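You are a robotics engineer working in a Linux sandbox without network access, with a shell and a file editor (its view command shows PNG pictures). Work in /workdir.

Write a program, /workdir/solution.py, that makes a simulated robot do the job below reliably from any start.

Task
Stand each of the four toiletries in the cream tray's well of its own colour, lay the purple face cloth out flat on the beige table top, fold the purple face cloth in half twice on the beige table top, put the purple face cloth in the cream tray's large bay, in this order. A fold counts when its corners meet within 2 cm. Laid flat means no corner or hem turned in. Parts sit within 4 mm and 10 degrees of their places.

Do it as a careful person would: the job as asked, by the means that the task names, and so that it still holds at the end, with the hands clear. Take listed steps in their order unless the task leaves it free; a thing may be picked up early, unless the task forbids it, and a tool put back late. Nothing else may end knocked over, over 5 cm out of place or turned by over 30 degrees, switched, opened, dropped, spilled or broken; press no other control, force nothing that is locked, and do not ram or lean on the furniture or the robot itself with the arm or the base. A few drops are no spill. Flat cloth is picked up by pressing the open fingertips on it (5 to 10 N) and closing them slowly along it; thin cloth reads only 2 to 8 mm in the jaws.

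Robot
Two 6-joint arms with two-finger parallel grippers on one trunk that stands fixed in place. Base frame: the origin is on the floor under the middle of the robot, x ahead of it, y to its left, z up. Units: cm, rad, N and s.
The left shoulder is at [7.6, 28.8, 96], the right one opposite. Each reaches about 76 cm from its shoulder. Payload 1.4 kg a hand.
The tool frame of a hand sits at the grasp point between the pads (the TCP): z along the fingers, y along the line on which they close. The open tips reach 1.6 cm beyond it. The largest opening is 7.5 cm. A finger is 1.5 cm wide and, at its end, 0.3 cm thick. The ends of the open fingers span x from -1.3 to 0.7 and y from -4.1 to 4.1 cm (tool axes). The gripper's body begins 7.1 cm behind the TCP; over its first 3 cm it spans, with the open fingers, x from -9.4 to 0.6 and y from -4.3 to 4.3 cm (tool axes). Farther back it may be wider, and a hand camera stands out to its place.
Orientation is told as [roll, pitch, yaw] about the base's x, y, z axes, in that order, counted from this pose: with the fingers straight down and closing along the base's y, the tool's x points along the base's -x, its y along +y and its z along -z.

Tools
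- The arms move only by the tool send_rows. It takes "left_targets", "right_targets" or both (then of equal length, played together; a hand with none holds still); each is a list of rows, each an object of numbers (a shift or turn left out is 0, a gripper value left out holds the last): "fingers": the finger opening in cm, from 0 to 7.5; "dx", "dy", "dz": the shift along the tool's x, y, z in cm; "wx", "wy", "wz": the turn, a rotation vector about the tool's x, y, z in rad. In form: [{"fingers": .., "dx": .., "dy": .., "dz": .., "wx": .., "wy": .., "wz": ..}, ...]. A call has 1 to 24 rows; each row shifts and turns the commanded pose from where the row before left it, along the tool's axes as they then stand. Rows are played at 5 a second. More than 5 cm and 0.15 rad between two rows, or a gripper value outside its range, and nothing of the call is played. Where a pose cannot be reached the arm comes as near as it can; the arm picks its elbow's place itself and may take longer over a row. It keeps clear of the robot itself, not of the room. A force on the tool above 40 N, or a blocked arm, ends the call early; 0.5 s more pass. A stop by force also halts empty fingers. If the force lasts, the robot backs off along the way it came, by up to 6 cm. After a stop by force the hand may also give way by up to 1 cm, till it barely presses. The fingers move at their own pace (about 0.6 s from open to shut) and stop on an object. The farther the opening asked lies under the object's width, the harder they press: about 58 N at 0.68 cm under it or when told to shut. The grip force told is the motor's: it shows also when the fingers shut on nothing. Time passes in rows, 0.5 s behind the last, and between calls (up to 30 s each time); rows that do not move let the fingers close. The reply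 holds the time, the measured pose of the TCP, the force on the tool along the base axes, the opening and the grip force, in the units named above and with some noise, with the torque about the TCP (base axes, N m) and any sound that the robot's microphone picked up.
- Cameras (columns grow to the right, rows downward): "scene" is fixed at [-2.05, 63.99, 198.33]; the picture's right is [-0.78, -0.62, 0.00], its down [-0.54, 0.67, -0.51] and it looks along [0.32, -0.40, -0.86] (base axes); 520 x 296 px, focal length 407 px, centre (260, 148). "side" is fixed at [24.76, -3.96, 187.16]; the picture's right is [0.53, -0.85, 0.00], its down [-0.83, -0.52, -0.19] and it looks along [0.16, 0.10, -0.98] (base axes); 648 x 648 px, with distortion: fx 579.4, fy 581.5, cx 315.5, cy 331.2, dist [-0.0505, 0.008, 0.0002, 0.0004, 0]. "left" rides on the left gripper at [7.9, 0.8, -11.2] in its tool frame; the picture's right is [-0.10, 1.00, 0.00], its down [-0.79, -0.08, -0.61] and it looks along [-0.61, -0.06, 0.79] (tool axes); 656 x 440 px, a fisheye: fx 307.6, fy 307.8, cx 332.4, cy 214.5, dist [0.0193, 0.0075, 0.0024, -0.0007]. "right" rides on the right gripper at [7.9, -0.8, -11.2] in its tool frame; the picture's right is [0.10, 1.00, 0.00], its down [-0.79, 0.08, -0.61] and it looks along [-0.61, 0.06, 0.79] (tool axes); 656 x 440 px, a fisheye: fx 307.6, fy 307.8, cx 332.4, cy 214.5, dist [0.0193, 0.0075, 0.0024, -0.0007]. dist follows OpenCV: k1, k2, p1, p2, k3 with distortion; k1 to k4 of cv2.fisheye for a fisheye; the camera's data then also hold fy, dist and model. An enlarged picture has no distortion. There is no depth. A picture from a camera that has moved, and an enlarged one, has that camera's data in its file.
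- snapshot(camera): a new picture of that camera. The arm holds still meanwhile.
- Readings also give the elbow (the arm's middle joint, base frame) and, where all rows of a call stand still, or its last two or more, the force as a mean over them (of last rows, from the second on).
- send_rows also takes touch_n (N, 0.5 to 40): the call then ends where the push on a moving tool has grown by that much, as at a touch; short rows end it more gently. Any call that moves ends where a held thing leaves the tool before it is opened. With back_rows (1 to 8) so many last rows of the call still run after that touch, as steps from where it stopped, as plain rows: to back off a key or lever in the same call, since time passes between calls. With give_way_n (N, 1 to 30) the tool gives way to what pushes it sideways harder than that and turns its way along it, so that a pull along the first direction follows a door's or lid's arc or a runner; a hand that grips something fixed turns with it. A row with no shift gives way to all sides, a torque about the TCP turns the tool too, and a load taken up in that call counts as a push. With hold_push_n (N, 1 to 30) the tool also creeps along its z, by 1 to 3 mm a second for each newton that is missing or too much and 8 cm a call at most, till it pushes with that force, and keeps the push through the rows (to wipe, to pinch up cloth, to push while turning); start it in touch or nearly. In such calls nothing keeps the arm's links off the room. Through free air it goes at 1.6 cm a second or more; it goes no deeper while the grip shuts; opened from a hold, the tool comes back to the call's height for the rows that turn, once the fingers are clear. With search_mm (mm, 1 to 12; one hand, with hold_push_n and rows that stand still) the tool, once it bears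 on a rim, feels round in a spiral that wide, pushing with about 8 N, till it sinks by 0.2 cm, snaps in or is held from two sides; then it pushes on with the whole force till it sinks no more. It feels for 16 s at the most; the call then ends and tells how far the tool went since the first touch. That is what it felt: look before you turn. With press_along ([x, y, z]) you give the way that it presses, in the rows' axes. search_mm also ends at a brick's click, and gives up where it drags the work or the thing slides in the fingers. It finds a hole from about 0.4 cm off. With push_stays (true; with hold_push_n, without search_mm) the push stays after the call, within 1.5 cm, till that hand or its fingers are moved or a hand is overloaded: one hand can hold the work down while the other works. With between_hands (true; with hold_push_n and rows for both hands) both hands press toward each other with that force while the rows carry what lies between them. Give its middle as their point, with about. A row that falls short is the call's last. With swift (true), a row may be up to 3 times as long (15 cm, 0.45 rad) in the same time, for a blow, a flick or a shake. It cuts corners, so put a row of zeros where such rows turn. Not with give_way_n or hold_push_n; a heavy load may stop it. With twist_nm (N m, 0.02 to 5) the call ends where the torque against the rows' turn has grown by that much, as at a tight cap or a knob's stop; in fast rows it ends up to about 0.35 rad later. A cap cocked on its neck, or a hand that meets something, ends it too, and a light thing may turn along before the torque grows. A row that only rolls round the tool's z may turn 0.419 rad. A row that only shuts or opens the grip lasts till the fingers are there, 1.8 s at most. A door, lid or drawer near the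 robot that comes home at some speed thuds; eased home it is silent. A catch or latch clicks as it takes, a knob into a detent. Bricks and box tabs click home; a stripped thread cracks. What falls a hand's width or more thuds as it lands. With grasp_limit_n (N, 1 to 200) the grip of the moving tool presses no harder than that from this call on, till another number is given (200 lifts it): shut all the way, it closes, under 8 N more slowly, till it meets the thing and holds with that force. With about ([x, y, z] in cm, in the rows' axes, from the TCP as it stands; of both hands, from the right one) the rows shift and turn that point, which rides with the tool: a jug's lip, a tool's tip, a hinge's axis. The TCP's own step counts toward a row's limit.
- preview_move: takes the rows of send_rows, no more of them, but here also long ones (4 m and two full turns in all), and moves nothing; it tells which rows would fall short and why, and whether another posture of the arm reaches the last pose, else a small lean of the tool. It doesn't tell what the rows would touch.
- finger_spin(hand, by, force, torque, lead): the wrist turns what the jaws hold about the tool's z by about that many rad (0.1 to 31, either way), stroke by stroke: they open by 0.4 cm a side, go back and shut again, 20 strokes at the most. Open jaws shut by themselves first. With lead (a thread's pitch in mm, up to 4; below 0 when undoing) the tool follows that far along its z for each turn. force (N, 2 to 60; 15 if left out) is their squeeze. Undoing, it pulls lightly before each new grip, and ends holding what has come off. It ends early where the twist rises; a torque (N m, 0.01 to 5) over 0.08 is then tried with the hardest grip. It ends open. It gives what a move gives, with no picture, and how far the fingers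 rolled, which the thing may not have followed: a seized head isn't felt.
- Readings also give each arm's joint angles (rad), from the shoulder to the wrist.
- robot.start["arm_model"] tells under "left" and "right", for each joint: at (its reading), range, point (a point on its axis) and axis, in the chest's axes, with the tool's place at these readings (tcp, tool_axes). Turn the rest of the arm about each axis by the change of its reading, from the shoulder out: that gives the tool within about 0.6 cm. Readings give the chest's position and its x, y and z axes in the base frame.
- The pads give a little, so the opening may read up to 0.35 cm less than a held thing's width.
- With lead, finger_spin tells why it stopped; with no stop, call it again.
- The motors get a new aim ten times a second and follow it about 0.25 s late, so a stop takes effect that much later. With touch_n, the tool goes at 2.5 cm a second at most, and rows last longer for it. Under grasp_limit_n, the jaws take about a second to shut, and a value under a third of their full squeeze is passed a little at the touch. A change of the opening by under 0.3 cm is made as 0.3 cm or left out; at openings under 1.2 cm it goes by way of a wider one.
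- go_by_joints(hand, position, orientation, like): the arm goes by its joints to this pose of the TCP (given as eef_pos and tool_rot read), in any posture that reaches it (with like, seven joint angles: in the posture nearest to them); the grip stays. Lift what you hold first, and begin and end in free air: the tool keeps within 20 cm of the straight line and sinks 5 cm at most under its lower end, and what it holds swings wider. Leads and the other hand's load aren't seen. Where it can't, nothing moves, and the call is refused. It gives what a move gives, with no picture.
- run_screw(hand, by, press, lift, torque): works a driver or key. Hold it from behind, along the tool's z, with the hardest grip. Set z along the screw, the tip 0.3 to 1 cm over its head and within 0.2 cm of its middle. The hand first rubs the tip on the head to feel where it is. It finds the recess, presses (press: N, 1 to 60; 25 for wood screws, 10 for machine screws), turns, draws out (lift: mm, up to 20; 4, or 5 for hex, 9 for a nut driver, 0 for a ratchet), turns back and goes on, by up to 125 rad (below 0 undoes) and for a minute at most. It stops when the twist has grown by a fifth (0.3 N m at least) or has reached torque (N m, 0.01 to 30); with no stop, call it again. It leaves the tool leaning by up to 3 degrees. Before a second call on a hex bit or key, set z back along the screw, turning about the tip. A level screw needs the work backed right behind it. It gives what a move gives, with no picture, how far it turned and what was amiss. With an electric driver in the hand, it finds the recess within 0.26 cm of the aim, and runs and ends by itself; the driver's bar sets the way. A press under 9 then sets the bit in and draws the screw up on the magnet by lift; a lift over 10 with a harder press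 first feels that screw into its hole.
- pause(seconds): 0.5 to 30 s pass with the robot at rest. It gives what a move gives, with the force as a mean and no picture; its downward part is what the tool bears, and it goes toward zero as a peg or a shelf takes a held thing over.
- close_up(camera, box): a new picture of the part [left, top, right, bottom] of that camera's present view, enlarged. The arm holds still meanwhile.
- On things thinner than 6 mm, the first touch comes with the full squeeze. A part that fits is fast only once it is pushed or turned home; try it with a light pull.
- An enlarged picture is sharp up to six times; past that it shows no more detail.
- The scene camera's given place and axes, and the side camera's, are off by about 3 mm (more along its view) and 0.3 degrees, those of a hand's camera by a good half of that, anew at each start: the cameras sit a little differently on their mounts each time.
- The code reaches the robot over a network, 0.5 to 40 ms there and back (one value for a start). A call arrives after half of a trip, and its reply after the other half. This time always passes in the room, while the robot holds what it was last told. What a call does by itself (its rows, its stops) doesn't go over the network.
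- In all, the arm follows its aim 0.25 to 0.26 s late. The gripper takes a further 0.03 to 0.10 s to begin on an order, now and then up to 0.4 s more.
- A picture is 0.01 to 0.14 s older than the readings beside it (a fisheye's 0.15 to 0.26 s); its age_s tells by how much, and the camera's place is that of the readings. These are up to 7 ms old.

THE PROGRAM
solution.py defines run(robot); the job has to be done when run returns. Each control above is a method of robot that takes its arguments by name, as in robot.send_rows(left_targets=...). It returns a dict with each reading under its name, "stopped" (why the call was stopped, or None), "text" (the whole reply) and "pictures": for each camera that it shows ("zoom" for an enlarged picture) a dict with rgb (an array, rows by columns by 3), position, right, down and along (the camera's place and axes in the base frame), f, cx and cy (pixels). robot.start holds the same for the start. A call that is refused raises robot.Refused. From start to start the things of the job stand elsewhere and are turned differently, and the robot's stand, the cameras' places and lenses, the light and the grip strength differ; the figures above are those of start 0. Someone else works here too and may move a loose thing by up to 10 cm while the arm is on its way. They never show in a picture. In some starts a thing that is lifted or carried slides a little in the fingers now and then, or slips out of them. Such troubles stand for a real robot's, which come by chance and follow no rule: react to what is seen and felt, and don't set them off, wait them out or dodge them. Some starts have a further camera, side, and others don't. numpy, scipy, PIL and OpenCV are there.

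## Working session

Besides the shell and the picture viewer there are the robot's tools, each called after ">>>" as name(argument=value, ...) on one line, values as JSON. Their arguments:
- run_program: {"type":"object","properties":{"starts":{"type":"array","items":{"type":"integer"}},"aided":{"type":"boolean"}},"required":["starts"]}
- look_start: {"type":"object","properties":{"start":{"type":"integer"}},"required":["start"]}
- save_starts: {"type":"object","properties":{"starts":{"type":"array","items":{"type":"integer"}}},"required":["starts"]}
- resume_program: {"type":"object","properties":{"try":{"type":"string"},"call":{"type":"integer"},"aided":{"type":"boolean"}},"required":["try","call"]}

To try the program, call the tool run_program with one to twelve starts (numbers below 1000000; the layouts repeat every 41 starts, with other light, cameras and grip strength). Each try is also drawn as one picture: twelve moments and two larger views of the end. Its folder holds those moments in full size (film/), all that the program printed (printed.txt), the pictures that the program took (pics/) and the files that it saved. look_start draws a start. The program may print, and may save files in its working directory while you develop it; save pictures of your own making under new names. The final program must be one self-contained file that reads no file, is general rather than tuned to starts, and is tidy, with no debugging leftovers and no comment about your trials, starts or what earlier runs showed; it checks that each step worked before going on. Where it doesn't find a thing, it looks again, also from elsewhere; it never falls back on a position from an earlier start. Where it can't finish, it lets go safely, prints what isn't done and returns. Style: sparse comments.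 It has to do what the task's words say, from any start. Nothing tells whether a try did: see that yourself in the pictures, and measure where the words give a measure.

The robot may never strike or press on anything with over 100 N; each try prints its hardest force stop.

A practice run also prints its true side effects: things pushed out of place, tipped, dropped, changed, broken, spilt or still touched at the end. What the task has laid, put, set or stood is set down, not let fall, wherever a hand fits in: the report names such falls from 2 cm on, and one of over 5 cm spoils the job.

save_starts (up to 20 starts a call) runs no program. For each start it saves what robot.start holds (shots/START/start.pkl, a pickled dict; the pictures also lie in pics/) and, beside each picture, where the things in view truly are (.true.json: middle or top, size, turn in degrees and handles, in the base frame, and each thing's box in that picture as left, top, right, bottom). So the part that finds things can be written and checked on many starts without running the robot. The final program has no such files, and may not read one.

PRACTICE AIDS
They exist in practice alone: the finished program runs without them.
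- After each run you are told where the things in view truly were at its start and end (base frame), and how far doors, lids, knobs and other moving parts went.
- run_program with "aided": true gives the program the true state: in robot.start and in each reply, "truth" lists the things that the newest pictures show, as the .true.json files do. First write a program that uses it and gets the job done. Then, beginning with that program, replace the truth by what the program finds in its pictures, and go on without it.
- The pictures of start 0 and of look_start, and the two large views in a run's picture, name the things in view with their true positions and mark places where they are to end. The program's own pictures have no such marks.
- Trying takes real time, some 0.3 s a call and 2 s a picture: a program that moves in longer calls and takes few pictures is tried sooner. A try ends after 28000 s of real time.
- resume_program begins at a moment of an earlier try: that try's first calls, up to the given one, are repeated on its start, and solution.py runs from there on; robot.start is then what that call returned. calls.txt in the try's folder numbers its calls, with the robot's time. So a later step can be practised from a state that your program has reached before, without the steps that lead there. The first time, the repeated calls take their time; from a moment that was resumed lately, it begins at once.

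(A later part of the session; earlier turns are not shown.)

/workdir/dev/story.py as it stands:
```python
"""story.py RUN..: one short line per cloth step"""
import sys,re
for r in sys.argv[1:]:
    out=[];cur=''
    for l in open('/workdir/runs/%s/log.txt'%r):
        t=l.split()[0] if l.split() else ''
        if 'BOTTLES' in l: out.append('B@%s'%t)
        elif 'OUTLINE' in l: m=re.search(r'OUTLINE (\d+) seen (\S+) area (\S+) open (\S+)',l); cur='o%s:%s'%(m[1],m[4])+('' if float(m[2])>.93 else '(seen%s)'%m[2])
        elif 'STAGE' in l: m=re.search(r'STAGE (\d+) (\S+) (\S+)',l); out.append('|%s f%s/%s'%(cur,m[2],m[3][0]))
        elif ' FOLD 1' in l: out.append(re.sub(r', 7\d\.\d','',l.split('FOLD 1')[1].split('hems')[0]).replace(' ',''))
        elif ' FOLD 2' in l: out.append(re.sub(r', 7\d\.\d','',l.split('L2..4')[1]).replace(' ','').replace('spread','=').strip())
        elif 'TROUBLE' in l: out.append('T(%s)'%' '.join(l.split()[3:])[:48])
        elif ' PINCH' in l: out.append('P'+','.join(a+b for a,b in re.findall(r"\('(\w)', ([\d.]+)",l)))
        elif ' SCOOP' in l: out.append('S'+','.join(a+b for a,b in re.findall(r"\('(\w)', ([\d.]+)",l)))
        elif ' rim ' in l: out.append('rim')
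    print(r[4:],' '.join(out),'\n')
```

>>> run_program(starts=[211,215,216,217,233,234,236,238,240,241], aided=true)

```text
start 211: the program ran to its end; ended at 278 s after 142 calls; force stops 0; side effects: none; picture: runs/070_start211/film.png
truly, at the start (base frame, cm): cream shower kit tray middle [43.0, 37.5, 75.7], turned -79.0 degrees; shower gel bottle middle [40.8, -32.5, 79.8], turned -90.0 degrees; shampoo bottle middle [40.9, -24.5, 79.3], turned -90.0 degrees; hand cream jar middle [32.9, -24.4, 76.9], turned -90.0 degrees; deodorant stick middle [32.8, -32.4, 78.1], turned -90.0 degrees; purple face cloth middle [61.6, -26.5, 75.9], its own corners [[61.2, -25.7, 74.2], [68.8, -16.4, 74.3], [60.4, -35.8, 74.3], [46.8, -27.6, 74.4]], 36% lying open; beige table top top [59.5, 18.0, 74.0], turned -90.0 degrees; cream tray's large bay top [42.2, 41.7, 74.4], turned -79.0 degrees; red toiletry tray middle [36.9, -28.5, 74.6], turned -90.0 degrees; glass cleaner spray middle [42.8, -59.0, 99.0], turned -6.0 degrees; sanitiser spray middle [55.8, -58.1, 99.0], turned -5.0 degrees
truly, at the end (base frame, cm): cream shower kit tray middle [43.0, 37.5, 75.7], turned -79.0 degrees; shower gel bottle middle [40.8, -32.5, 79.8], turned -90.0 degrees; shampoo bottle middle [40.9, -24.5, 79.3], turned -90.0 degrees; hand cream jar middle [32.9, -24.4, 76.9], turned -90.0 degrees; deodorant stick middle [32.8, -32.4, 78.1], turned -90.0 degrees; purple face cloth middle [42.4, 4.6, 75.4], its own corners [[36.7, 0.9, 77.9], [30.5, 3.5, 74.5], [46.7, -9.1, 74.5], [46.9, -2.3, 74.3]], 37% lying open; beige table top top [59.5, 18.0, 74.0], turned -90.0 degrees; cream tray's large bay top [42.2, 41.7, 74.4], turned -79.0 degrees; leaflet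 middle [74.4, 28.7, 87.3], turned -87.0 degrees; red toiletry tray middle [36.9, -28.5, 74.6], turned -90.0 degrees
truly, parts that move: sanitiser trigger turns from 0 (shut) to 20 (open) degrees: -0 at the start, -0 to -0 on the way, -0 at the end; bathroom cleaner trigger turns from 0 (shut) to 20 (open) degrees: -0 at the start, -0 to -0 on the way, -0 at the end; glass cleaner trigger turns from 0 (shut) to 20 (open) degrees: -0 at the start, -0 to -0 on the way, -0 at the end; descaler trigger turns from 0 (shut) to 20 (open) degrees: -0 at the start, -0 to -0 on the way, -0 at the end; floor cleaner trigger turns from 0 (shut) to 20 (open) degrees: -0 at the start, -0 to -0 on the way, -0 at the end; degreaser trigger turns from 0 (shut) to 20 (open) degrees: -0 at the start, -0 to -0 on the way, -0 at the end
277.6 142 818 422

start 215: the program ran to its end; ended at 338 s after 186 calls; force stops 0; side effects: none; picture: runs/070_start215/film.png
truly, at the start (base frame, cm): cream shower kit tray middle [42.9, 34.6, 75.7], turned -81.0 degrees; shower gel bottle middle [38.7, -31.9, 79.8], turned -73.0 degrees; shampoo bottle middle [36.4, -24.3, 79.3], turned -73.0 degrees; hand cream jar middle [28.7, -26.6, 76.9], turned -73.0 degrees; deodorant stick middle [31.0, -34.3, 78.1], turned -73.0 degrees; purple face cloth middle [59.4, -23.6, 75.9], its own corners [[60.0, -22.0, 74.3], [72.5, -20.6, 74.3], [53.2, -33.4, 74.3], [46.2, -14.2, 74.4]], 40% lying open; beige table top top [59.5, 18.0, 74.0], turned -90.0 degrees; cream tray's large bay top [42.3, 38.9, 74.4], turned -81.0 degrees; glass cleaner trigger middle [39.4, -58.6, 108.2], turned to -0.0 degrees (shut 0.0, open 20.0); glass cleaner spray middle [42.8, -59.0, 99.0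], turned -6.0 degrees; descaler trigger middle [40.1, -69.2, 108.2], turned to -0.0 degrees (shut 0.0, open 20.0); descaler spray middle [43.4, -68.5, 99.0], turned 13.0 degrees; sanitiser trigger middle [52.4, -57.8, 108.2], turned to -0.0 degrees (shut 0.0, open 20.0); sanitiser spray middle [55.8, -58.1, 99.0], turned -5.0 degrees; red toiletry tray middle [33.7, -29.3, 74.6], turned -73.0 degrees; degreaser trigger middle [53.0, -67.6, 108.2], turned to -0.0 degrees (shut 0.0, open 20.0)
truly, at the end (base frame, cm): cream shower kit tray middle [42.9, 34.6, 75.7], turned -81.0 degrees; shower gel bottle middle [38.7, -31.9, 79.8], turned -73.0 degrees; shampoo bottle middle [36.4, -24.3, 79.3], turned -73.0 degrees; hand cream jar middle [28.7, -26.6, 76.9], turned -73.0 degrees; deodorant stick middle [31.0, -34.3, 78.1], turned -73.0 degrees; purple face cloth middle [38.8, 4.8, 75.7], its own corners [[31.6, 11.3, 74.5], [31.4, 7.6, 77.3], [32.4, 9.5, 75.6], [29.8, 11.3, 74.9]], 26% lying open; beige table top top [59.5, 18.0, 74.0], turned -90.0 degrees; cream tray's large bay top [42.3, 38.9, 74.4], turned -81.0 degrees; red toiletry tray middle [33.7, -29.3, 74.6], turned -73.0 degrees
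truly, parts that move: glass cleaner trigger turns from 0 (shut) to 20 (open) degrees: -0 at the start, -0 to -0 on the way, -0 at the end; descaler trigger turns from 0 (shut) to 20 (open) degrees: -0 at the start, -0 to -0 on the way, -0 at the end; sanitiser trigger turns from 0 (shut) to 20 (open) degrees: -0 at the start, -0 to -0 on the way, -0 at the end; degreaser trigger turns from 0 (shut) to 20 (open) degrees: -0 at the start, -0 to -0 on the way, -0 at the end; bathroom cleaner trigger turns from 0 (shut) to 20 (open) degrees: -0 at the start, -0 to -0 on the way, -0 at the end
337.5 186 1089 432

start 216: the program ran to its end; ended at 317 s after 178 calls; force stops 0; side effects: none; picture: runs/070_start216/film.png
truly, at the start (base frame, cm): cream shower kit tray middle [48.0, 39.6, 75.7], turned 6.0 degrees; shower gel bottle middle [39.3, -31.5, 79.8], turned -101.0 degrees; shampoo bottle middle [40.9, -23.6, 79.3], turned -101.0 degrees; hand cream jar middle [33.1, -22.1, 76.9], turned -101.0 degrees; deodorant stick middle [31.5, -29.9, 78.1], turned -101.0 degrees; purple face cloth middle [64.1, -28.3, 75.8], its own corners [[64.4, -27.1, 74.2], [75.4, -22.6, 74.3], [61.1, -39.6, 73.5], [48.7, -23.3, 74.4]], 38% lying open; beige table top top [64.5, 23.0, 74.0], turned -90.0 degrees; cream tray's large bay top [43.7, 39.2, 74.4], turned 6.0 degrees; red toiletry tray middle [36.2, -26.8, 74.6], turned -101.0 degrees
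truly, at the end (base frame, cm): cream shower kit tray middle [48.0, 39.6, 75.7], turned 6.0 degrees; shower gel bottle middle [39.3, -31.5, 79.8], turned -101.0 degrees; shampoo bottle middle [40.9, -23.6, 79.3], turned -101.0 degrees; hand cream jar middle [33.1, -22.1, 76.9], turned -101.0 degrees; deodorant stick middle [31.5, -29.9, 78.1], turned -101.0 degrees; purple face cloth middle [40.6, -2.8, 75.6], its own corners [[32.4, -9.5, 74.4], [32.4, -10.2, 75.3], [36.8, -8.0, 75.4], [35.1, -9.3, 76.0]], 26% lying open; beige table top top [64.5, 23.0, 74.0], turned -90.0 degrees; cream tray's large bay top [43.7, 39.2, 74.4], turned 6.0 degrees; red toiletry tray middle [36.2, -26.8, 74.6], turned -101.0 degrees; glass cleaner spray middle [47.8, -54.0, 99.0], turned -6.0 degrees; sanitiser trigger middle [57.4, -52.8, 108.2], turned to -0.0 degrees (shut 0.0, open 20.0)
truly, parts that move: sanitiser trigger turns from 0 (shut) to 20 (open) degrees: -0 at the start, -0 to -0 on the way, -0 at the end; glass cleaner trigger turns from 0 (shut) to 20 (open) degrees: -0 at the start, -0 to -0 on the way, -0 at the end; descaler trigger turns from 0 (shut) to 20 (open) degrees: -0 at the start, -0 to -0 on the way, -0 at the end; degreaser trigger turns from 0 (shut) to 20 (open) degrees: -0 at the start, -0 to -0 on the way, -0 at the end; bathroom cleaner trigger turns from 0 (shut) to 20 (open) degrees: -0 at the start, -0 to -0 on the way, -0 at the end
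316.4 178 935 444

start 217: the program ran to its end; ended at 252 s after 138 calls; force stops 0; side effects: none; picture: runs/070_start217/film.png
truly, at the start (base frame, cm): cream shower kit tray middle [37.9, 51.9, 75.7], turned 9.0 degrees; shower gel bottle middle [34.0, -19.5, 79.8], turned -94.0 degrees; shampoo bottle middle [34.5, -11.5, 79.3], turned -94.0 degrees; hand cream jar middle [26.5, -11.0, 76.9], turned -94.0 degrees; deodorant stick middle [26.0, -19.0, 78.1], turned -94.0 degrees; purple face cloth middle [56.8, -11.8, 75.7], its own corners [[56.4, -10.2, 74.3], [66.5, -3.2, 74.3], [50.0, -18.2, 74.3], [41.3, -11.9, 74.5]], 39% lying open; beige table top top [54.5, 33.0, 74.0], turned -90.0 degrees; cream tray's large bay top [33.6, 51.2, 74.4], turned 9.0 degrees; red toiletry tray middle [30.2, -15.3, 74.6], turned -94.0 degrees; leaflet middle [72.2, 35.8, 87.3], turned -82.0 degrees; glass cleaner spray middle [37.8, -44.0, 99.0], turned -6.0 degrees; glass cleaner trigger middle [34.4, -43.6, 108.2], turned to -0.0 degrees (shut 0.0, open 20.0)
truly, at the end (base frame, cm): cream shower kit tray middle [37.9, 51.9, 75.7], turned 9.0 degrees; shower gel bottle middle [34.0, -19.5, 79.8], turned -94.0 degrees; shampoo bottle middle [34.5, -11.5, 79.3], turned -94.0 degrees; hand cream jar middle [26.5, -11.0, 76.9], turned -94.0 degrees; deodorant stick middle [26.0, -19.0, 78.1], turned -94.0 degrees; purple face cloth middle [42.3, 13.6, 74.4], its own corners [[56.7, 28.4, 74.3], [52.0, -0.5, 74.3], [27.5, -0.9, 74.7], [27.5, 27.9, 74.3]], 93% lying open; beige table top top [54.5, 33.0, 74.0], turned -90.0 degrees; cream tray's large bay top [33.6, 51.2, 74.4], turned 9.0 degrees; red toiletry tray middle [30.2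, -15.3, 74.6], turned -94.0 degrees; leaflet middle [72.2, 35.8, 87.3], turned -82.0 degrees
truly, parts that move: glass cleaner trigger turns from 0 (shut) to 20 (open) degrees: -0 at the start, -0 to -0 on the way, -0 at the end; sanitiser trigger turns from 0 (shut) to 20 (open) degrees: -0 at the start, -0 to -0 on the way, -0 at the end; degreaser trigger turns from 0 (shut) to 20 (open) degrees: -0 at the start, -0 to -0 on the way, -0 at the end; bathroom cleaner trigger turns from 0 (shut) to 20 (open) degrees: -0 at the start, -0 to -0 on the way, -0 at the end; descaler trigger turns from 0 (shut) to 20 (open) degrees: -0 at the start, -0 to -0 on the way, -0 at the end
251.6 138 724 409

start 233: the program ran to its end; ended at 328 s after 175 calls; force stops 0; side effects: none; picture: runs/070_start233/film.png
truly, at the start (base frame, cm): cream shower kit tray middle [46.8, 28.7, 75.7], turned -80.0 degrees; shower gel bottle middle [41.1, -41.6, 79.8], turned -87.0 degrees; shampoo bottle middle [40.7, -33.6, 79.3], turned -87.0 degrees; hand cream jar middle [32.7, -34.0, 76.9], turned -87.0 degrees; deodorant stick middle [33.1, -42.0, 78.1], turned -87.0 degrees; purple face cloth middle [67.5, -27.9, 75.9], its own corners [[68.3, -27.4, 74.2], [79.7, -24.4, 74.3], [61.7, -36.2, 74.3], [54.3, -20.8, 74.4]], 34% lying open; beige table top top [64.5, 13.0, 74.0], turned -90.0 degrees; cream tray's large bay top [46.0, 32.9, 74.4], turned -80.0 degrees; red toiletry tray middle [36.9, -37.8, 74.6], turned -87.0 degrees; glass cleaner spray middle [47.8, -64.0, 99.0], turned -6.0 degrees; glass cleaner trigger middle [44.4, -63.6, 108.2], turned to -0.0 degrees (shut 0.0, open 20.0)
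truly, at the end (base frame, cm): cream shower kit tray middle [46.8, 28.7, 75.7], turned -80.0 degrees; shower gel bottle middle [41.1, -41.6, 79.8], turned -87.0 degrees; shampoo bottle middle [40.7, -33.6, 79.3], turned -87.0 degrees; hand cream jar middle [32.7, -34.0, 76.9], turned -87.0 degrees; deodorant stick middle [33.1, -42.0, 78.1], turned -87.0 degrees; purple face cloth middle [41.5, -0.6, 76.0], its own corners [[35.4, 4.7, 74.3], [34.4, 0.3, 74.3], [34.0, 4.5, 76.4], [35.0, 5.6, 76.1]], 21% lying open; beige table top top [64.5, 13.0, 74.0], turned -90.0 degrees; cream tray's large bay top [46.0, 32.9, 74.4], turned -80.0 degrees; red toiletry tray middle [36.9, -37.8, 74.6], turned -87.0 degrees
truly, parts that move: glass cleaner trigger turns from 0 (shut) to 20 (open) degrees: -0 at the start, -0 to -0 on the way, -0 at the end; sanitiser trigger turns from 0 (shut) to 20 (open) degrees: -0 at the start, -0 to -0 on the way, -0 at the end; degreaser trigger turns from 0 (shut) to 20 (open) degrees: -0 at the start, -0 to -0 on the way, -0 at the end; bathroom cleaner trigger turns from 0 (shut) to 20 (open) degrees: -0 at the start, -0 to -0 on the way, -0 at the end; descaler trigger turns from 0 (shut) to 20 (open) degrees: -0 at the start, -0 to -0 on the way, -0 at the end
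327.6 175 997 397

start 234: the program ran to its end; ended at 317 s after 162 calls; force stops 0; side effects: none; picture: runs/070_start234/film.png
truly, at the start (base frame, cm): cream shower kit tray middle [36.1, 52.0, 75.7], turned -80.0 degrees; shower gel bottle middle [30.1, -16.9, 79.8], turned -92.0 degrees; shampoo bottle middle [30.4, -8.9, 79.3], turned -92.0 degrees; hand cream jar middle [22.4, -8.7, 76.9], turned -92.0 degrees; deodorant stick middle [22.1, -16.6, 78.1], turned -92.0 degrees; purple face cloth middle [55.7, -5.7, 76.0], its own corners [[55.8, -4.8, 74.3], [66.9, -1.1, 74.3], [49.0, -18.3, 74.3], [42.4, 0.3, 74.4]], 35% lying open; beige table top top [54.5, 33.0, 74.0], turned -90.0 degrees; cream tray's large bay top [35.3, 56.2, 74.4], turned -80.0 degrees; red toiletry tray middle [26.2, -12.8, 74.6], turned -92.0 degrees; leaflet middle [71.3, 33.0, 87.3], turned -85.0 degrees; glass cleaner spray middle [37.8, -44.0, 99.0], turned -6.0 degrees; glass cleaner trigger middle [34.4, -43.6, 108.2], turned to -0.0 degrees (shut 0.0, open 20.0)
truly, at the end (base frame, cm): cream shower kit tray middle [36.1, 52.0, 75.7], turned -80.0 degrees; shower gel bottle middle [30.1, -16.9, 79.8], turned -92.0 degrees; shampoo bottle middle [30.4, -8.9, 79.3], turned -92.0 degrees; hand cream jar middle [22.4, -8.7, 76.9], turned -92.0 degrees; deodorant stick middle [22.1, -16.6, 78.1], turned -92.0 degrees; purple face cloth middle [39.1, 5.3, 75.6], its own corners [[32.0, 3.3, 74.3], [32.8, 4.3, 74.5], [32.1, -1.2, 76.2], [32.6, -1.5, 74.8]], 24% lying open; beige table top top [54.5, 33.0, 74.0], turned -90.0 degrees; cream tray's large bay top [35.3, 56.2, 74.4], turned -80.0 degrees; red toiletry tray middle [26.2, -12.8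, 74.6], turned -92.0 degrees; glass cleaner trigger middle [34.4, -43.6, 108.2], turned to -0.0 degrees (shut 0.0, open 20.0); glass cleaner spray middle [37.8, -44.0, 99.0], turned -6.0 degrees; sanitiser trigger middle [47.4, -42.8, 108.2], turned to -0.0 degrees (shut 0.0, open 20.0); sanitiser spray middle [50.8, -43.1, 99.0], turned -5.0 degrees; bathroom cleaner trigger middle [60.4, -41.7, 108.2], turned to -0.0 degrees (shut 0.0, open 20.0)
truly, parts that move: glass cleaner trigger turns from 0 (shut) to 20 (open) degrees: -0 at the start, -0 to -0 on the way, -0 at the end; sanitiser trigger turns from 0 (shut) to 20 (open) degrees: -0 at the start, -0 to -0 on the way, -0 at the end; descaler trigger turns from 0 (shut) to 20 (open) degrees: -0 at the start, -0 to -0 on the way, -0 at the end; degreaser trigger turns from 0 (shut) to 20 (open) degrees: -0 at the start, -0 to -0 on the way, -0 at the end; bathroom cleaner trigger turns from 0 (shut) to 20 (open) degrees: -0 at the start, -0 to -0 on the way, -0 at the end
316.7 162 1002 430

start 236: the program ran to its end; ended at 350 s after 201 calls; force stops 0; side effects: none; picture: runs/070_start236/film.png
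truly, at the start (base frame, cm): cream shower kit tray middle [45.7, 47.8, 75.7], turned -4.0 degrees; shower gel bottle middle [44.1, -23.3, 79.8], turned -85.0 degrees; shampoo bottle middle [43.4, -15.3, 79.3], turned -85.0 degrees; hand cream jar middle [35.4, -16.1, 76.9], turned -85.0 degrees; deodorant stick middle [36.2, -24.0, 78.1], turned -85.0 degrees; purple face cloth middle [63.7, -15.6, 76.0], its own corners [[64.1, -15.1, 74.3], [75.5, -12.0, 74.3], [56.8, -24.5, 74.3], [51.2, -6.9, 74.4]], 37% lying open; beige table top top [64.5, 28.0, 74.0], turned -90.0 degrees; cream tray's large bay top [41.4, 48.1, 74.4], turned -4.0 degrees; red toiletry tray middle [39.8, -19.7, 74.6], turned -85.0 degrees; glass cleaner spray middle [47.8, -49.0, 99.0], turned -6.0 degrees
truly, at the end (base frame, cm): cream shower kit tray middle [45.7, 47.8, 75.7], turned -4.0 degrees; shower gel bottle middle [44.1, -23.3, 79.8], turned -85.0 degrees; shampoo bottle middle [43.4, -15.3, 79.3], turned -85.0 degrees; hand cream jar middle [35.4, -16.1, 76.9], turned -85.0 degrees; deodorant stick middle [36.2, -24.0, 78.1], turned -85.0 degrees; purple face cloth middle [39.9, -0.5, 75.4], its own corners [[31.6, -6.2, 75.2], [32.8, -5.2, 74.3], [33.2, -7.5, 74.3], [33.2, -7.2, 74.9]], 26% lying open; beige table top top [64.5, 28.0, 74.0], turned -90.0 degrees; cream tray's large bay top [41.4, 48.1, 74.4], turned -4.0 degrees; red toiletry tray middle [39.8, -19.7, 74.6], turned -85.0 degrees; glass cleaner spray middle [47.8, -49.0, 99.0], turned -6.0 degrees; sanitiser trigger middle [57.4, -47.8, 108.2], turned to -0.0 degrees (shut 0.0, open 20.0)
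truly, parts that move: sanitiser trigger turns from 0 (shut) to 20 (open) degrees: -0 at the start, -0 to -0 on the way, -0 at the end; bathroom cleaner trigger turns from 0 (shut) to 20 (open) degrees: -0 at the start, -0 to -0 on the way, -0 at the end; glass cleaner trigger turns from 0 (shut) to 20 (open) degrees: -0 at the start, -0 to -0 on the way, -0 at the end; descaler trigger turns from 0 (shut) to 20 (open) degrees: -0 at the start, -0 to -0 on the way, -0 at the end; degreaser trigger turns from 0 (shut) to 20 (open) degrees: -0 at the start, -0 to -0 on the way, -0 at the end
350.0 201 1162 454

start 238: the program ran to its end; ended at 344 s after 185 calls; force stops 0; side effects: none; picture: runs/070_start238/film.png
truly, at the start (base frame, cm): cream shower kit tray middle [41.9, 42.3, 75.7], turned 73.0 degrees; shower gel bottle middle [34.7, -25.3, 79.8], turned -96.0 degrees; shampoo bottle middle [35.6, -17.3, 79.3], turned -96.0 degrees; hand cream jar middle [27.6, -16.5, 76.9], turned -96.0 degrees; deodorant stick middle [26.8, -24.5, 78.1], turned -96.0 degrees; purple face cloth middle [62.0, -15.3, 76.1], its own corners [[62.0, -15.1, 74.2], [73.0, -12.3, 74.3], [56.4, -25.1, 74.3], [49.7, -7.8, 74.4]], 33% lying open; beige table top top [59.5, 28.0, 74.0], turned -90.0 degrees; cream tray's large bay top [40.6, 38.1, 74.4], turned 73.0 degrees; glass cleaner trigger middle [39.4, -48.6, 108.2], turned to -0.0 degrees (shut 0.0, open 20.0); glass cleaner spray middle [42.8, -49.0, 99.0], turned -6.0 degrees; descaler trigger middle [40.1, -59.2, 108.2], turned to -0.0 degrees (shut 0.0, open 20.0); descaler spray middle [43.4, -58.5, 99.0], turned 13.0 degrees; sanitiser trigger middle [52.4, -47.8, 108.2], turned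 to -0.0 degrees (shut 0.0, open 20.0); sanitiser spray middle [55.8, -48.1, 99.0], turned -5.0 degrees; degreaser trigger middle [53.0, -57.6, 108.2], turned to -0.0 degrees (shut 0.0, open 20.0); toilet gel bottle middle [44.7, -68.9, 97.4], turned 15.0 degrees
truly, at the end (base frame, cm): cream shower kit tray middle [41.9, 42.3, 75.7], turned 73.0 degrees; shower gel bottle middle [34.7, -25.3, 79.8], turned -96.0 degrees; shampoo bottle middle [35.6, -17.3, 79.3], turned -96.0 degrees; hand cream jar middle [27.6, -16.5, 76.9], turned -96.0 degrees; deodorant stick middle [26.8, -24.5, 78.1], turned -96.0 degrees; purple face cloth middle [41.0, -1.9, 75.7], its own corners [[39.7, -8.1, 74.6], [40.5, -8.8, 74.6], [30.6, -5.1, 74.6], [35.3, -8.5, 75.1]], 25% lying open; beige table top top [59.5, 28.0, 74.0], turned -90.0 degrees; cream tray's large bay top [40.6, 38.1, 74.4], turned 73.0 degrees; red toiletry tray middle [31.2, -20.9, 74.6], turned -96.0 degrees; glass cleaner trigger middle [39.4, -48.6, 108.2], turned to -0.0 degrees (shut 0.0, open 20.0); glass cleaner spray middle [42.8, -49.0, 99.0], turned -6.0 degrees; sanitiser trigger middle [52.4, -47.8, 108.2], turned to -0.0 degrees (shut 0.0, open 20.0); sanitiser spray middle [55.8, -48.1, 99.0], turned -5.0 degrees
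truly, parts that move: glass cleaner trigger turns from 0 (shut) to 20 (open) degrees: -0 at the start, -0 to -0 on the way, -0 at the end; descaler trigger turns from 0 (shut) to 20 (open) degrees: -0 at the start, -0 to -0 on the way, -0 at the end; sanitiser trigger turns from 0 (shut) to 20 (open) degrees: -0 at the start, -0 to -0 on the way, -0 at the end; degreaser trigger turns from 0 (shut) to 20 (open) degrees: -0 at the start, -0 to -0 on the way, -0 at the end; bathroom cleaner trigger turns from 0 (shut) to 20 (open) degrees: -0 at the start, -0 to -0 on the way, -0 at the end
344.1 185 1105 397

start 240: the program ran to its end; ended at 330 s after 185 calls; force stops 0; side effects: none; picture: runs/070_start240/film.png
truly, at the start (base frame, cm): cream shower kit tray middle [39.2, 40.5, 75.7], turned -92.0 degrees; shower gel bottle middle [36.5, -30.9, 79.8], turned -109.0 degrees; shampoo bottle middle [39.0, -23.3, 79.3], turned -109.0 degrees; hand cream jar middle [31.4, -20.8, 76.9], turned -109.0 degrees; deodorant stick middle [28.9, -28.3, 78.1], turned -109.0 degrees; purple face cloth middle [58.8, -30.9, 75.8], its own corners [[58.9, -29.1, 74.3], [70.1, -24.6, 74.3], [53.0, -39.1, 74.3], [43.4, -26.6, 74.4]], 40% lying open; beige table top top [59.5, 18.0, 74.0], turned -90.0 degrees; cream tray's large bay top [39.4, 44.8, 74.4], turned -92.0 degrees; red toiletry tray middle [34.0, -25.8, 74.6], turned -109.0 degrees; glass cleaner spray middle [42.8, -59.0, 99.0], turned -6.0 degrees; sanitiser spray middle [55.8, -58.1, 99.0], turned -5.0 degrees
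truly, at the end (base frame, cm): cream shower kit tray middle [39.2, 40.5, 75.7], turned -92.0 degrees; shower gel bottle middle [36.5, -30.9, 79.8], turned -109.0 degrees; shampoo bottle middle [39.0, -23.3, 79.3], turned -109.0 degrees; hand cream jar middle [31.4, -20.8, 76.9], turned -109.0 degrees; deodorant stick middle [28.9, -28.3, 78.1], turned -109.0 degrees; purple face cloth middle [41.1, 1.3, 75.8], its own corners [[33.8, -5.1, 74.3], [35.7, -1.1, 74.3], [34.6, -3.6, 74.3], [42.8, 0.6, 75.3]], 26% lying open; beige table top top [59.5, 18.0, 74.0], turned -90.0 degrees; cream tray's large bay top [39.4, 44.8, 74.4], turned -92.0 degrees; red toiletry tray middle [34.0, -25.8, 74.6], turned -109.0 degrees; glass cleaner trigger middle [39.4, -58.6, 108.2], turned to -0.0 degrees (shut 0.0, open 20.0)
truly, parts that move: sanitiser trigger turns from 0 (shut) to 20 (open) degrees: -0 at the start, -0 to -0 on the way, -0 at the end; glass cleaner trigger turns from 0 (shut) to 20 (open) degrees: -0 at the start, -0 to -0 on the way, -0 at the end; descaler trigger turns from 0 (shut) to 20 (open) degrees: -0 at the start, -0 to -0 on the way, -0 at the end; degreaser trigger turns from 0 (shut) to 20 (open) degrees: -0 at the start, -0 to -0 on the way, -0 at the end; bathroom cleaner trigger turns from 0 (shut) to 20 (open) degrees: -0 at the start, -0 to -0 on the way, -0 at the end; floor cleaner trigger turns from 0 (shut) to 20 (open) degrees: -0 at the start, -0 to -0 on the way, -0 at the end
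329.7 185 1107 408

start 241: the program ran to its end; ended at 334 s after 182 calls; force stops 0; side effects: none; picture: runs/070_start241/film.png
truly, at the start (base frame, cm): cream shower kit tray middle [47.5, 30.4, 75.7], turned -80.0 degrees; shower gel bottle middle [39.9, -38.0, 79.8], turned -88.0 degrees; shampoo bottle middle [39.6, -30.0, 79.3], turned -88.0 degrees; hand cream jar middle [31.6, -30.3, 76.9], turned -88.0 degrees; deodorant stick middle [31.9, -38.3, 78.1], turned -88.0 degrees; purple face cloth middle [64.8, -29.3, 76.0], its own corners [[65.9, -29.3, 74.2], [76.8, -26.3, 74.4], [60.2, -38.4, 74.3], [51.2, -22.5, 74.5]], 33% lying open; beige table top top [64.5, 13.0, 74.0], turned -90.0 degrees; cream tray's large bay top [46.8, 34.6, 74.4], turned -80.0 degrees; red toiletry tray middle [35.7, -34.2, 74.6], turned -88.0 degrees; glass cleaner spray middle [47.8, -64.0, 99.0], turned -6.0 degrees; glass cleaner trigger middle [44.4, -63.6, 108.2], turned to -0.0 degrees (shut 0.0, open 20.0)
truly, at the end (base frame, cm): cream shower kit tray middle [47.5, 30.4, 75.7], turned -80.0 degrees; shower gel bottle middle [39.9, -38.0, 79.8], turned -88.0 degrees; shampoo bottle middle [39.6, -30.0, 79.3], turned -88.0 degrees; hand cream jar middle [31.6, -30.3, 76.9], turned -88.0 degrees; deodorant stick middle [31.9, -38.3, 78.1], turned -88.0 degrees; purple face cloth middle [39.2, 0.6, 75.9], its own corners [[32.5, 6.3, 75.8], [32.3, 6.0, 74.9], [30.9, 5.6, 74.3], [30.8, 2.0, 74.3]], 23% lying open; beige table top top [64.5, 13.0, 74.0], turned -90.0 degrees; cream tray's large bay top [46.8, 34.6, 74.4], turned -80.0 degrees; red toiletry tray middle [35.7, -34.2, 74.6], turned -88.0 degrees
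truly, parts that move: glass cleaner trigger turns from 0 (shut) to 20 (open) degrees: -0 at the start, -0 to -0 on the way, -0 at the end; sanitiser trigger turns from 0 (shut) to 20 (open) degrees: -0 at the start, -0 to -0 on the way, -0 at the end; bathroom cleaner trigger turns from 0 (shut) to 20 (open) degrees: -0 at the start, -0 to -0 on the way, -0 at the end; descaler trigger turns from 0 (shut) to 20 (open) degrees: -0 at the start, -0 to -0 on the way, -0 at the end
333.6 182 1113 426
```

```bash
cd /workdir; python3 dev/story.py $(ls runs | grep ^070) | sed -e 's/|o[0-9]*:0.2[0-9] f.*//' | cut -c1-700; for r in $(ls runs | grep ^070); do echo "== $r $(grep -h VARIANT runs/$r/log.txt)"; grep -hE " TENT| FOLD 1|HANG|even" runs/$r/log.txt | sed -e 's/hems.*//' -e 's/view.*//' -e 's/HANG \[(.*)\]/HANG/' | cut -c1-150; done
```

```text
start211 |o1:0.36 f0/N Pr0.41 T(the cloth has left the fingers) |o3:0.36 f0/N Pr0.62 |o5:0.6 f0/N Pl0.38,r0.66 |o8:1.0 f0/0 Pl0.57,r0.42 |o9:0.53 f1/1 [[-1.5,-1.6],[0.7,-0.9]] Pl0.52,r0.5 |o12:0.52 f0/N Pl0.29 |o14:0.53 f0/N Pl0.45,r0.76 |o17:0.53 f0/N Pl0.64,r0.73 |o20:0.5 f0/N Pr0.34 

start215 |o1:0.4 f0/N Pl0.22,r0.64 |o4:0.94 f0/N Pl0.22,r0.51 |o7:1.0 f0/0 Pl0.22,r0.0 T(the fingers catch no cloth) |o8:0.99 f0/0 Pl0.4,r0.33 |o9:0.53 f1/1 [[-1.3,1.4],[-1.9,0.6]] Pl0.09,r0.44 Pl0.07 Pl0.09 Pl0.42 |o12:0.56 f0/N Pl0.31,r0.35 |o15:0.99 f0/0 Pl0.35,r0.31 |o16:0.52 f1/1 [[-1.8,0.3],[-1.2,0.3]] Sr0.44 

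start216 |o1:0.38 f0/N Pr0.55 |o3:0.57 f0/N Pl0.23,r0.47 |o6:1.0 f0/0 Pl0.59,r0.47 |o7:0.51 f1/1 [[-0.9,-1.4],[0.6,-1.3]] Pl0.35,r0.47 |o10:0.97 f0/0 Pl0.35,r0.43 |o11:0.51 f1/1 [[-1.0,-0.8],[0.1,-0.6]] Pl0.0,r0.35 Pl0.39 |o14:0.99 f0/0 Pl0.43,r0.43 |o15:0.5 f1/1 [[0.1,-0.7],[0.0,-0.6]] Sl0.62 

start217 |o1:0.39 f0/N Pl0.31 |o3:0.71 f0/N Pl0.62,r0.51 |o6:0.99 f0/0 Pl0.31,r0.35 |o7:0.52 f1/1 [[-0.3,0.9],[-1.2,1.0]] Pl0.0,r0.55 Pl0.47 |o10:0.87 f0/N Pl0.43,r0.39 |o13:0.89 f0/N Pl0.62,r0.59 |o16:0.89 f0/N Pl0.27,r0.39 |o19:0.89 f0/N Pl0.62,r0.35 

start233 |o1:0.34 f0/N Pr0.24 |o3:0.69 f0/N Pl0.48,r0.54 |o6:0.99 f0/0 Pl0.58,r0.65 |o7:0.52 f1/1 [[-0.5,1.1],[-0.8,1.2]] Pl0.41,r0.14 T(the cloth has left the fingers) 

start234 |o1:0.35 f0/N Pl0.36 |o3:0.54 f0/N Pl0.38,r0.59 |o6:0.98 f0/0 Pl0.36,r0.36 |o7:0.52 f1/1 [[-1.5,-2.2],[1.9,-1.8]] Pl0.27,r0.34 |o10:0.54 f0/N Pl0.36,r0.5 |o13:1.0 f0/0 Pl0.38,r0.4 |o14:0.51 f1/1 [[0.2,-1.9],[0.2,-1.5]] Sl0.82 

start236 |o1:0.37 f0/N Pl0.3,r0.65 |o4:0.92 f0/N Pl0.35,r0.38 |o7:1.0 f0/0 Pl0.43,r0.38 |o8:0.51 f1/1 [[1.0,-0.8],[1.5,-1.0]] Pl0.3,r0.49 |o11:0.97 f0/0 Pl0.38,r0.43 |o12:0.52 f1/1 [[0.4,-0.6],[-1.6,-0.3]] Pl0.3,r0.51 |o15:0.99 f0/0 Pl0.38,r0.38 |o16:0.52 f1/1 [[0.7,-2.1],[1.0,-1.9]] Sl0.62 

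start238 |o1:0.33 f0/N Pl0.26,r0.23 |o4:0.99 f0/0 Pl0.68,r0.7 |o5:0.52 f1/N [[-1.0,-2.5],[1.7,-2.2]] Pl0.36,r0.49 |o8:0.67 f0/N Pl0.42,r0.0 Pr0.55 |o12:0.94 f0/N Pl0.65,r0.78 T(the cloth has left the fingers) |o15:0.97 f0/N Pl0.52,r0.7 T(the cloth has left the fingers) |o18:0.99 f0/0 Pl0.6,r0.36 |o19:0.52 f1/1 [[-0.9,-1.7],[0.8,-2.0]] Sl0.68 

start240 |o1:0.4 f0/N Pr0.55 |o3:0.66 f0/N Pl0.68,r0.47 |o6:0.98 f0/0 Pl0.39,r0.39 |o7:0.51 f1/1 [[-0.3,-1.2],[-1.4,-0.9]] Pl0.0,r0.44 Pl0.0 Pl0.34 |o10:0.98 f0/0 Pl0.39,r0.42 |o11:0.51 f1/1 [[0.3,-2.2],[-1.1,-1.9]] Sl0.73 

start241 |o1:0.33 f0/N Pr0.45 |o3:0.57 f0/N Pl0.38,r0.38 |o6:0.99 f0/0 Pl0.74,r0.77 |o7:0.51 f1/1 [[-0.4,1.1],[-0.5,1.2]] Pl0.83,r0.48 Pl0.38 |o11:0.98 f0/0 Pl0.48,r0.7 |o12:0.5 f1/1 [[-4.4,3.0],[-0.9,1.9]] Sr0.83 

== 070_start211   0.0 VARIANT 7
121.5  TENT [[0.22, -1.82], [1.64, -0.88]] true [[0.21, -1.48, 25.58], [1.7, -0.8, 24.43]] [0.55, 0.41] 
126.1  HANG [[-1.4, 1.1, -13.5], [0.4, 2.7, -13.7], [-0.9, -3.1, -11.7], [-1.6, -2.0, -13.3]]
130.1  HANG [[-13.1, 1.1, -2.1], [-11.7, 2.7, -2.1], [-11.5, -3.1, -2.1], [-12.1, -2.2, -1.8]]
136.3 FOLD 1 [[-1.5, -1.6, 74.3, 74.3], [0.7, -0.9, 74.3, 74.6]] 
136.3 even 75 15.34 0.72 0.05
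== 070_start215   0.0 VARIANT 2
127.8  TENT [[1.04, 1.58], [0.46, 0.7]] true [[0.41, 1.41, 25.31], [-0.02, 0.62, 25.5]] [0.4, 0.33] 
133.2  HANG [[-4.6, 2.3, -12.1], [0.5, 1.1, -13.7], [-0.5, -1.9, -13.4], [0.4, -2.7, -13.5]]
137.2  HANG [[-12.0, 3.3, -1.7], [-10.7, 1.9, -2.1], [-13.4, -1.6, -2.1], [-11.5, -2.3, -1.4]]
143.7 FOLD 1 [[-1.3, 1.4, 74.7, 74.3], [-1.9, 0.6, 74.3, 75.1]] 
143.7 even 83 15.7 0.39 0.05
229.5  TENT [[0.29, 0.32], [0.16, 0.67]] true [[-0.33, 0.46, 25.71], [0.19, 0.46, 25.71]] [0.35, 0.31] 
235.0  HANG [[-2.1, 2.0, -13.5], [-0.2, 1.4, -13.5], [-1.8, -2.3, -13.4], [-1.3, -2.7, -13.7]]
239.0  HANG [[-13.4, 2.3, -1.5], [-11.7, 2.0, -1.8], [-13.3, -2.3, -1.7], [-12.2, -2.6, -2.0]]
253.0 FOLD 1 [[-1.8, 0.3, 74.7, 74.5], [-1.2, 0.3, 74.8, 74.4]] 
253.0 even 142 15.7 0.1 0.1
== 070_start216   0.0 VARIANT 9
 94.2  TENT [[1.33, -0.9], [2.44, -0.44]] true [[0.91, -0.36, 24.96], [1.97, -0.52, 23.97]] [0.59, 0.43] 
 99.1  HANG [[-1.1, 1.7, -13.1], [-0.5, 3.1, -13.3], [-1.4, -2.6, -11.6], [0.9, -1.2, -13.8]]
103.2  HANG [[-12.5, 1.8, -1.9], [-11.5, 3.2, -1.7], [-11.6, -2.5, -1.5], [-12.3, -1.2, -1.7]]
109.3 FOLD 1 [[-0.9, -1.4, 74.5, 74.7], [0.6, -1.3, 74.5, 74.3]] 
109.3 even 62 15.24 0.78 0.05
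152.1  TENT [[0.56, -0.58], [1.77, -0.15]] true [[0.25, -0.27, 25.6], [1.51, -0.18, 24.2]] [0.35, 0.43] 
156.7  HANG [[-0.8, 1.7, -13.5], [1.0, 2.4, -13.6], [-0.7, -3.1, -11.5], [1.0, -1.8, -13.3]]
160.8  HANG [[-12.8, 1.8, -1.8], [-11.8, 2.6, -2.2], [-11.3, -3.2, -1.8], [-11.4, -2.6, -2.4]]
167.3 FOLD 1 [[-1.0, -0.8, 74.7, 74.3], [0.1, -0.6, 74.9, 74.3]] 
167.3 even 98 15.27 -0.17 0.1
218.2  TENT [[-0.18, -1.08], [2.07, -0.81]] true [[0.04, -0.64, 23.51], [1.64, -0.74, 24.41]] [0.43, 0.43] 
223.0  HANG [[0.1, 2.0, -12.0], [0.9, 2.8, -12.8], [-0.2, -2.5, -11.4], [1.1, -1.1, -13.3]]
227.1  HANG [[-10.9, 2.6, -1.6], [-11.0, 3.3, -2.2], [-11.8, -2.3, -1.1], [-11.7, -1.7, -2.0]]
233.4 FOLD 1 [[0.1, -0.7, 74.9, 74.3], [0.0, -0.6, 75.3, 74.4]] 
233.4 even 136 14.98 -0.04 0.15
== 070_start217   0.0 VARIANT 8
 92.3  TENT [[0.51, 0.61], [-0.04, 1.35]] true [[0.36, 0.64, 25.5], [0.04, 1.24, 25.3]] [0.31, 0.35] 
 97.5  HANG [[-2.3, 2.9, -13.3], [0.3, 2.2, -13.5], [-0.8, -1.6, -13.8], [0.8, -2.6, -13.9]]
101.3  HANG [[-12.8, 3.2, -1.7], [-12.5, 2.3, -2.0], [-13.5, -1.5, -0.9], [-12.2, -2.5, -1.4]]
108.1 FOLD 1 [[-0.3, 0.9, 74.6, 74.3], [-1.2, 1.0, 74.8, 74.3]] 
108.1 even 64 15.43 0.35 0.05
== 070_start233   0.0 VARIANT 3
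 95.6  TENT [[1.71, 0.92], [0.79, 1.07]] true [[1.29, 0.91, 23.84], [0.7, 0.89, 24.84]] [0.54, 0.37] 
101.4  HANG [[-2.1, 2.3, -12.2], [-0.3, 1.2, -13.6], [-2.2, -1.8, -12.5], [0.5, -3.0, -13.3]]
105.4  HANG [[-12.0, 2.5, -1.7], [-11.5, 1.4, -1.9], [-12.2, -1.7, -1.1], [-11.6, -2.9, -1.9]]
112.0 FOLD 1 [[-0.5, 1.1, 74.5, 74.3], [-0.8, 1.2, 75.3, 74.6]] 
112.0 even 64 15.42 0.59 0.05
254.5  TENT [[2.61, 1.12], [2.31, 0.83]] true [[2.32, 1.19, 24.2], [2.04, 0.91, 24.51]] [0.44, 0.51] 
264.3  HANG [[-1.6, 2.4, -11.5], [0.3, 0.7, -13.7], [-0.8, -1.8, -10.9], [-1.6, -3.0, -11.9]]
268.9  HANG [[-10.5, 2.8, -1.4], [-11.6, 1.3, -2.1], [-10.8, -1.5, -1.1], [-11.2, -2.9, -0.9]]
275.7 FOLD 1 [[1.0, 1.5, 75.2, 74.4], [0.4, 1.5, 75.1, 75.2]] 
275.7 even 147 15.34 0.89 0.1
== 070_start234   0.0 VARIANT 6
 94.1  TENT [[0.25, -1.52], [3.72, -1.88]] true [[-0.59, -1.73, 25.24], [3.54, -1.73, 25.24]] [0.36, 0.34] 
 99.1  HANG [[-1.3, 1.9, -13.3], [1.1, 3.7, -13.2], [-0.5, -2.9, -12.4], [-0.2, -0.8, -15.3]]
103.1  HANG [[-13.3, 1.6, -1.9], [-11.6, 3.6, -1.9], [-11.4, -3.2, -1.5], [-13.4, -1.2, -1.2]]
110.6 FOLD 1 [[-1.5, -2.2, 74.3, 74.3], [1.9, -1.8, 74.3, 74.6]] 
110.6 even 64 15.6 0.85 0.05
176.2  TENT [[1.71, -0.85], [-0.05, -0.17]] true [[1.6, -0.74, 25.71], [-0.17, -0.35, 26.2]] [0.38, 0.4] 
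181.4  HANG [[-0.9, 0.5, -11.7], [1.4, 3.5, -12.3], [1.1, -2.3, -12.1], [1.8, -1.0, -13.5]]
185.3  HANG [[-11.6, 1.4, -1.3], [-11.8, 3.4, -1.9], [-11.7, -2.8, -1.2], [-12.0, -1.3, -1.8]]
192.5 FOLD 1 [[0.2, -1.9, 74.9, 74.3], [0.2, -1.5, 74.9, 74.3]] 
192.5 even 114 14.86 0.91 0.1
== 070_start236   0.0 VARIANT 0
 92.5  TENT [[2.07, 0.15], [1.33, -0.37]] true [[2.59, 0.39, 26.11], [1.22, -0.2, 25.6]] [0.43, 0.38] 
 97.6  HANG [[-1.2, 2.2, -11.6], [-0.6, 2.8, -14.1], [-0.6, -2.7, -11.0], [-0.7, -1.6, -13.5]]
101.6  HANG [[-11.4, 2.1, -0.9], [-12.4, 2.9, -1.6], [-11.3, -2.6, -1.1], [-12.7, -1.7, -1.5]]
108.6 FOLD 1 [[1.0, -0.8, 75.5, 74.8], [1.5, -1.0, 74.7, 74.3]] 
108.6 even 70 15.24 0.45 0.05
149.2  TENT [[1.95, -0.72], [-0.22, -0.09]] true [[1.87, -0.42, 26.0], [-0.41, -0.13, 26.1]] [0.38, 0.43] 
154.8  HANG [[-3.1, 2.2, -10.8], [-1.1, 3.3, -12.8], [-1.7, -1.9, -13.4], [0.6, -1.5, -13.1]]
158.7  HANG [[-11.2, 2.7, -1.2], [-11.7, 3.3, -1.7], [-13.0, -1.8, -2.0], [-11.4, -1.6, -1.9]]
165.5 FOLD 1 [[0.4, -0.6, 75.1, 74.5], [-1.6, -0.3, 74.3, 74.3]] 
165.5 even 106 15.14 0.2 0.1
205.8  TENT [[1.52, -1.42], [1.47, -0.8]] true [[1.88, -0.96, 25.99], [1.14, -0.75, 26.08]] [0.38, 0.38] 
212.1  HANG [[-1.0, 1.6, -11.7], [-0.4, 3.7, -12.8], [-0.7, -3.1, -11.7], [-0.4, -1.2, -13.5]]
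216.1  HANG [[-10.9, 1.7, -0.8], [-11.5, 3.8, -1.5], [-11.6, -2.9, -1.7], [-12.5, -1.0, -2.0]]
222.8 FOLD 1 [[0.7, -2.1, 75.5, 74.8], [1.0, -1.9, 74.6, 74.4]] 
222.8 even 143 14.87 0.97 0.15
== 070_start238   0.0 VARIANT 5
 67.7  TENT [[0.45, -2.27], [1.0, -1.73]] true [[0.33, -1.91, 24.35], [1.28, -1.81, 24.55]] [0.65, 0.65] 
 72.5  HANG [[-1.9, 0.4, -11.6], [-0.5, 3.8, -12.3], [-2.3, -3.0, -9.8], [0.7, -0.7, -13.2]]
 76.5  HANG [[-12.0, 1.2, -1.3], [-11.0, 3.7, -2.0], [-10.0, -3.4, -0.9], [-11.6, -1.2, -1.9]]
 83.2 FOLD 1 [[-1.0, -2.5, 75.3, 74.5], [1.7, -2.2, 75.4, 74.4]] 
233.4  TENT [[0.97, -1.07], [2.12, -1.06]] true [[1.09, -1.01, 24.67], [2.35, -1.3, 24.9]] [0.55, 0.36] 
238.3  HANG [[-1.8, 1.8, -12.5], [-0.3, 3.3, -13.1], [-3.2, -2.4, -11.8], [-1.8, -0.3, -14.3]]
242.4  HANG [[-12.3, 1.5, -1.6], [-11.4, 3.0, -1.8], [-11.7, -3.1, -1.1], [-12.4, -1.1, -1.4]]
253.2 FOLD 1 [[-0.9, -1.7, 75.1, 74.8], [0.8, -2.0, 74.7, 74.4]] 
253.2 even 143 15.11 1.15 0.05
== 070_start240   0.0 VARIANT 4
 98.4  TENT [[1.89, -0.71], [0.77, 0.11]] true [[1.73, -0.71, 25.6], [0.46, -0.13, 26.02]] [0.39, 0.39] 
105.6  HANG [[-0.2, 1.7, -11.4], [1.2, 3.3, -12.8], [-1.7, -2.4, -12.3], [1.8, -1.2, -13.4]]
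110.1  HANG [[-11.5, 1.8, -1.2], [-11.2, 3.0, -1.7], [-12.8, -2.5, -1.2], [-11.4, -1.6, -1.8]]
117.0 FOLD 1 [[-0.3, -1.2, 74.8, 74.3], [-1.4, -0.9, 74.9, 74.3]] 
117.0 even 68 15.49 0.63 0.05
166.2  TENT [[1.7, -1.65], [1.83, -1.74]] true [[1.31, -1.82, 26.0], [1.53, -1.71, 26.18]] [0.39, 0.39] 
173.1  HANG [[-0.8, 1.2, -11.6], [0.1, 3.5, -13.1], [-0.0, -3.5, -11.7], [2.5, -1.1, -13.1]]
177.6  HANG [[-11.4, 0.8, -1.3], [-11.8, 3.0, -1.9], [-11.8, -3.8, -1.6], [-10.8, -1.9, -1.6]]
184.5 FOLD 1 [[0.3, -2.2, 74.9, 74.3], [-1.1, -1.9, 74.3, 74.3]] 
184.5 even 113 14.95 1.26 0.1
== 070_start241   0.0 VARIANT 1
 91.2  TENT [[0.74, 0.25], [0.88, 1.03]] true [[0.26, 0.58, 24.9], [1.24, 0.86, 24.1]] [0.7, 0.7] 
 97.1  HANG [[-2.6, 2.7, -12.0], [-0.8, 1.3, -13.4], [-1.6, -0.3, -11.8], [0.9, -2.9, -13.1]]
101.1  HANG [[-12.1, 2.6, -1.7], [-11.7, 1.5, -2.0], [-11.6, -1.9, -1.3], [-11.1, -3.1, -2.1]]
108.0 FOLD 1 [[-0.4, 1.1, 74.6, 74.3], [-0.5, 1.2, 75.1, 74.3]] 
108.0 even 64 15.34 0.78 0.05
171.9  TENT [[0.94, 0.68], [1.89, 0.91]] true [[0.63, 0.95, 24.7], [1.78, 1.06, 24.9]] [0.45, 0.7] 
176.8  HANG [[-1.0, 2.9, -11.8], [1.4, 0.9, -13.3], [-1.0, -1.6, -11.2], [1.3, -3.4, -11.6]]
180.8  HANG [[-10.9, 2.5, -1.9], [-7.1, -1.1, -1.9], [-11.2, -1.4, -1.6], [-10.5, -3.4, -2.1]]
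187.7 FOLD 1 [[-4.4, 3.0, 74.3, 74.3], [-0.9, 1.9, 74.8, 74.3]] 
187.7 even 110 14.66 0.84 0.1
```

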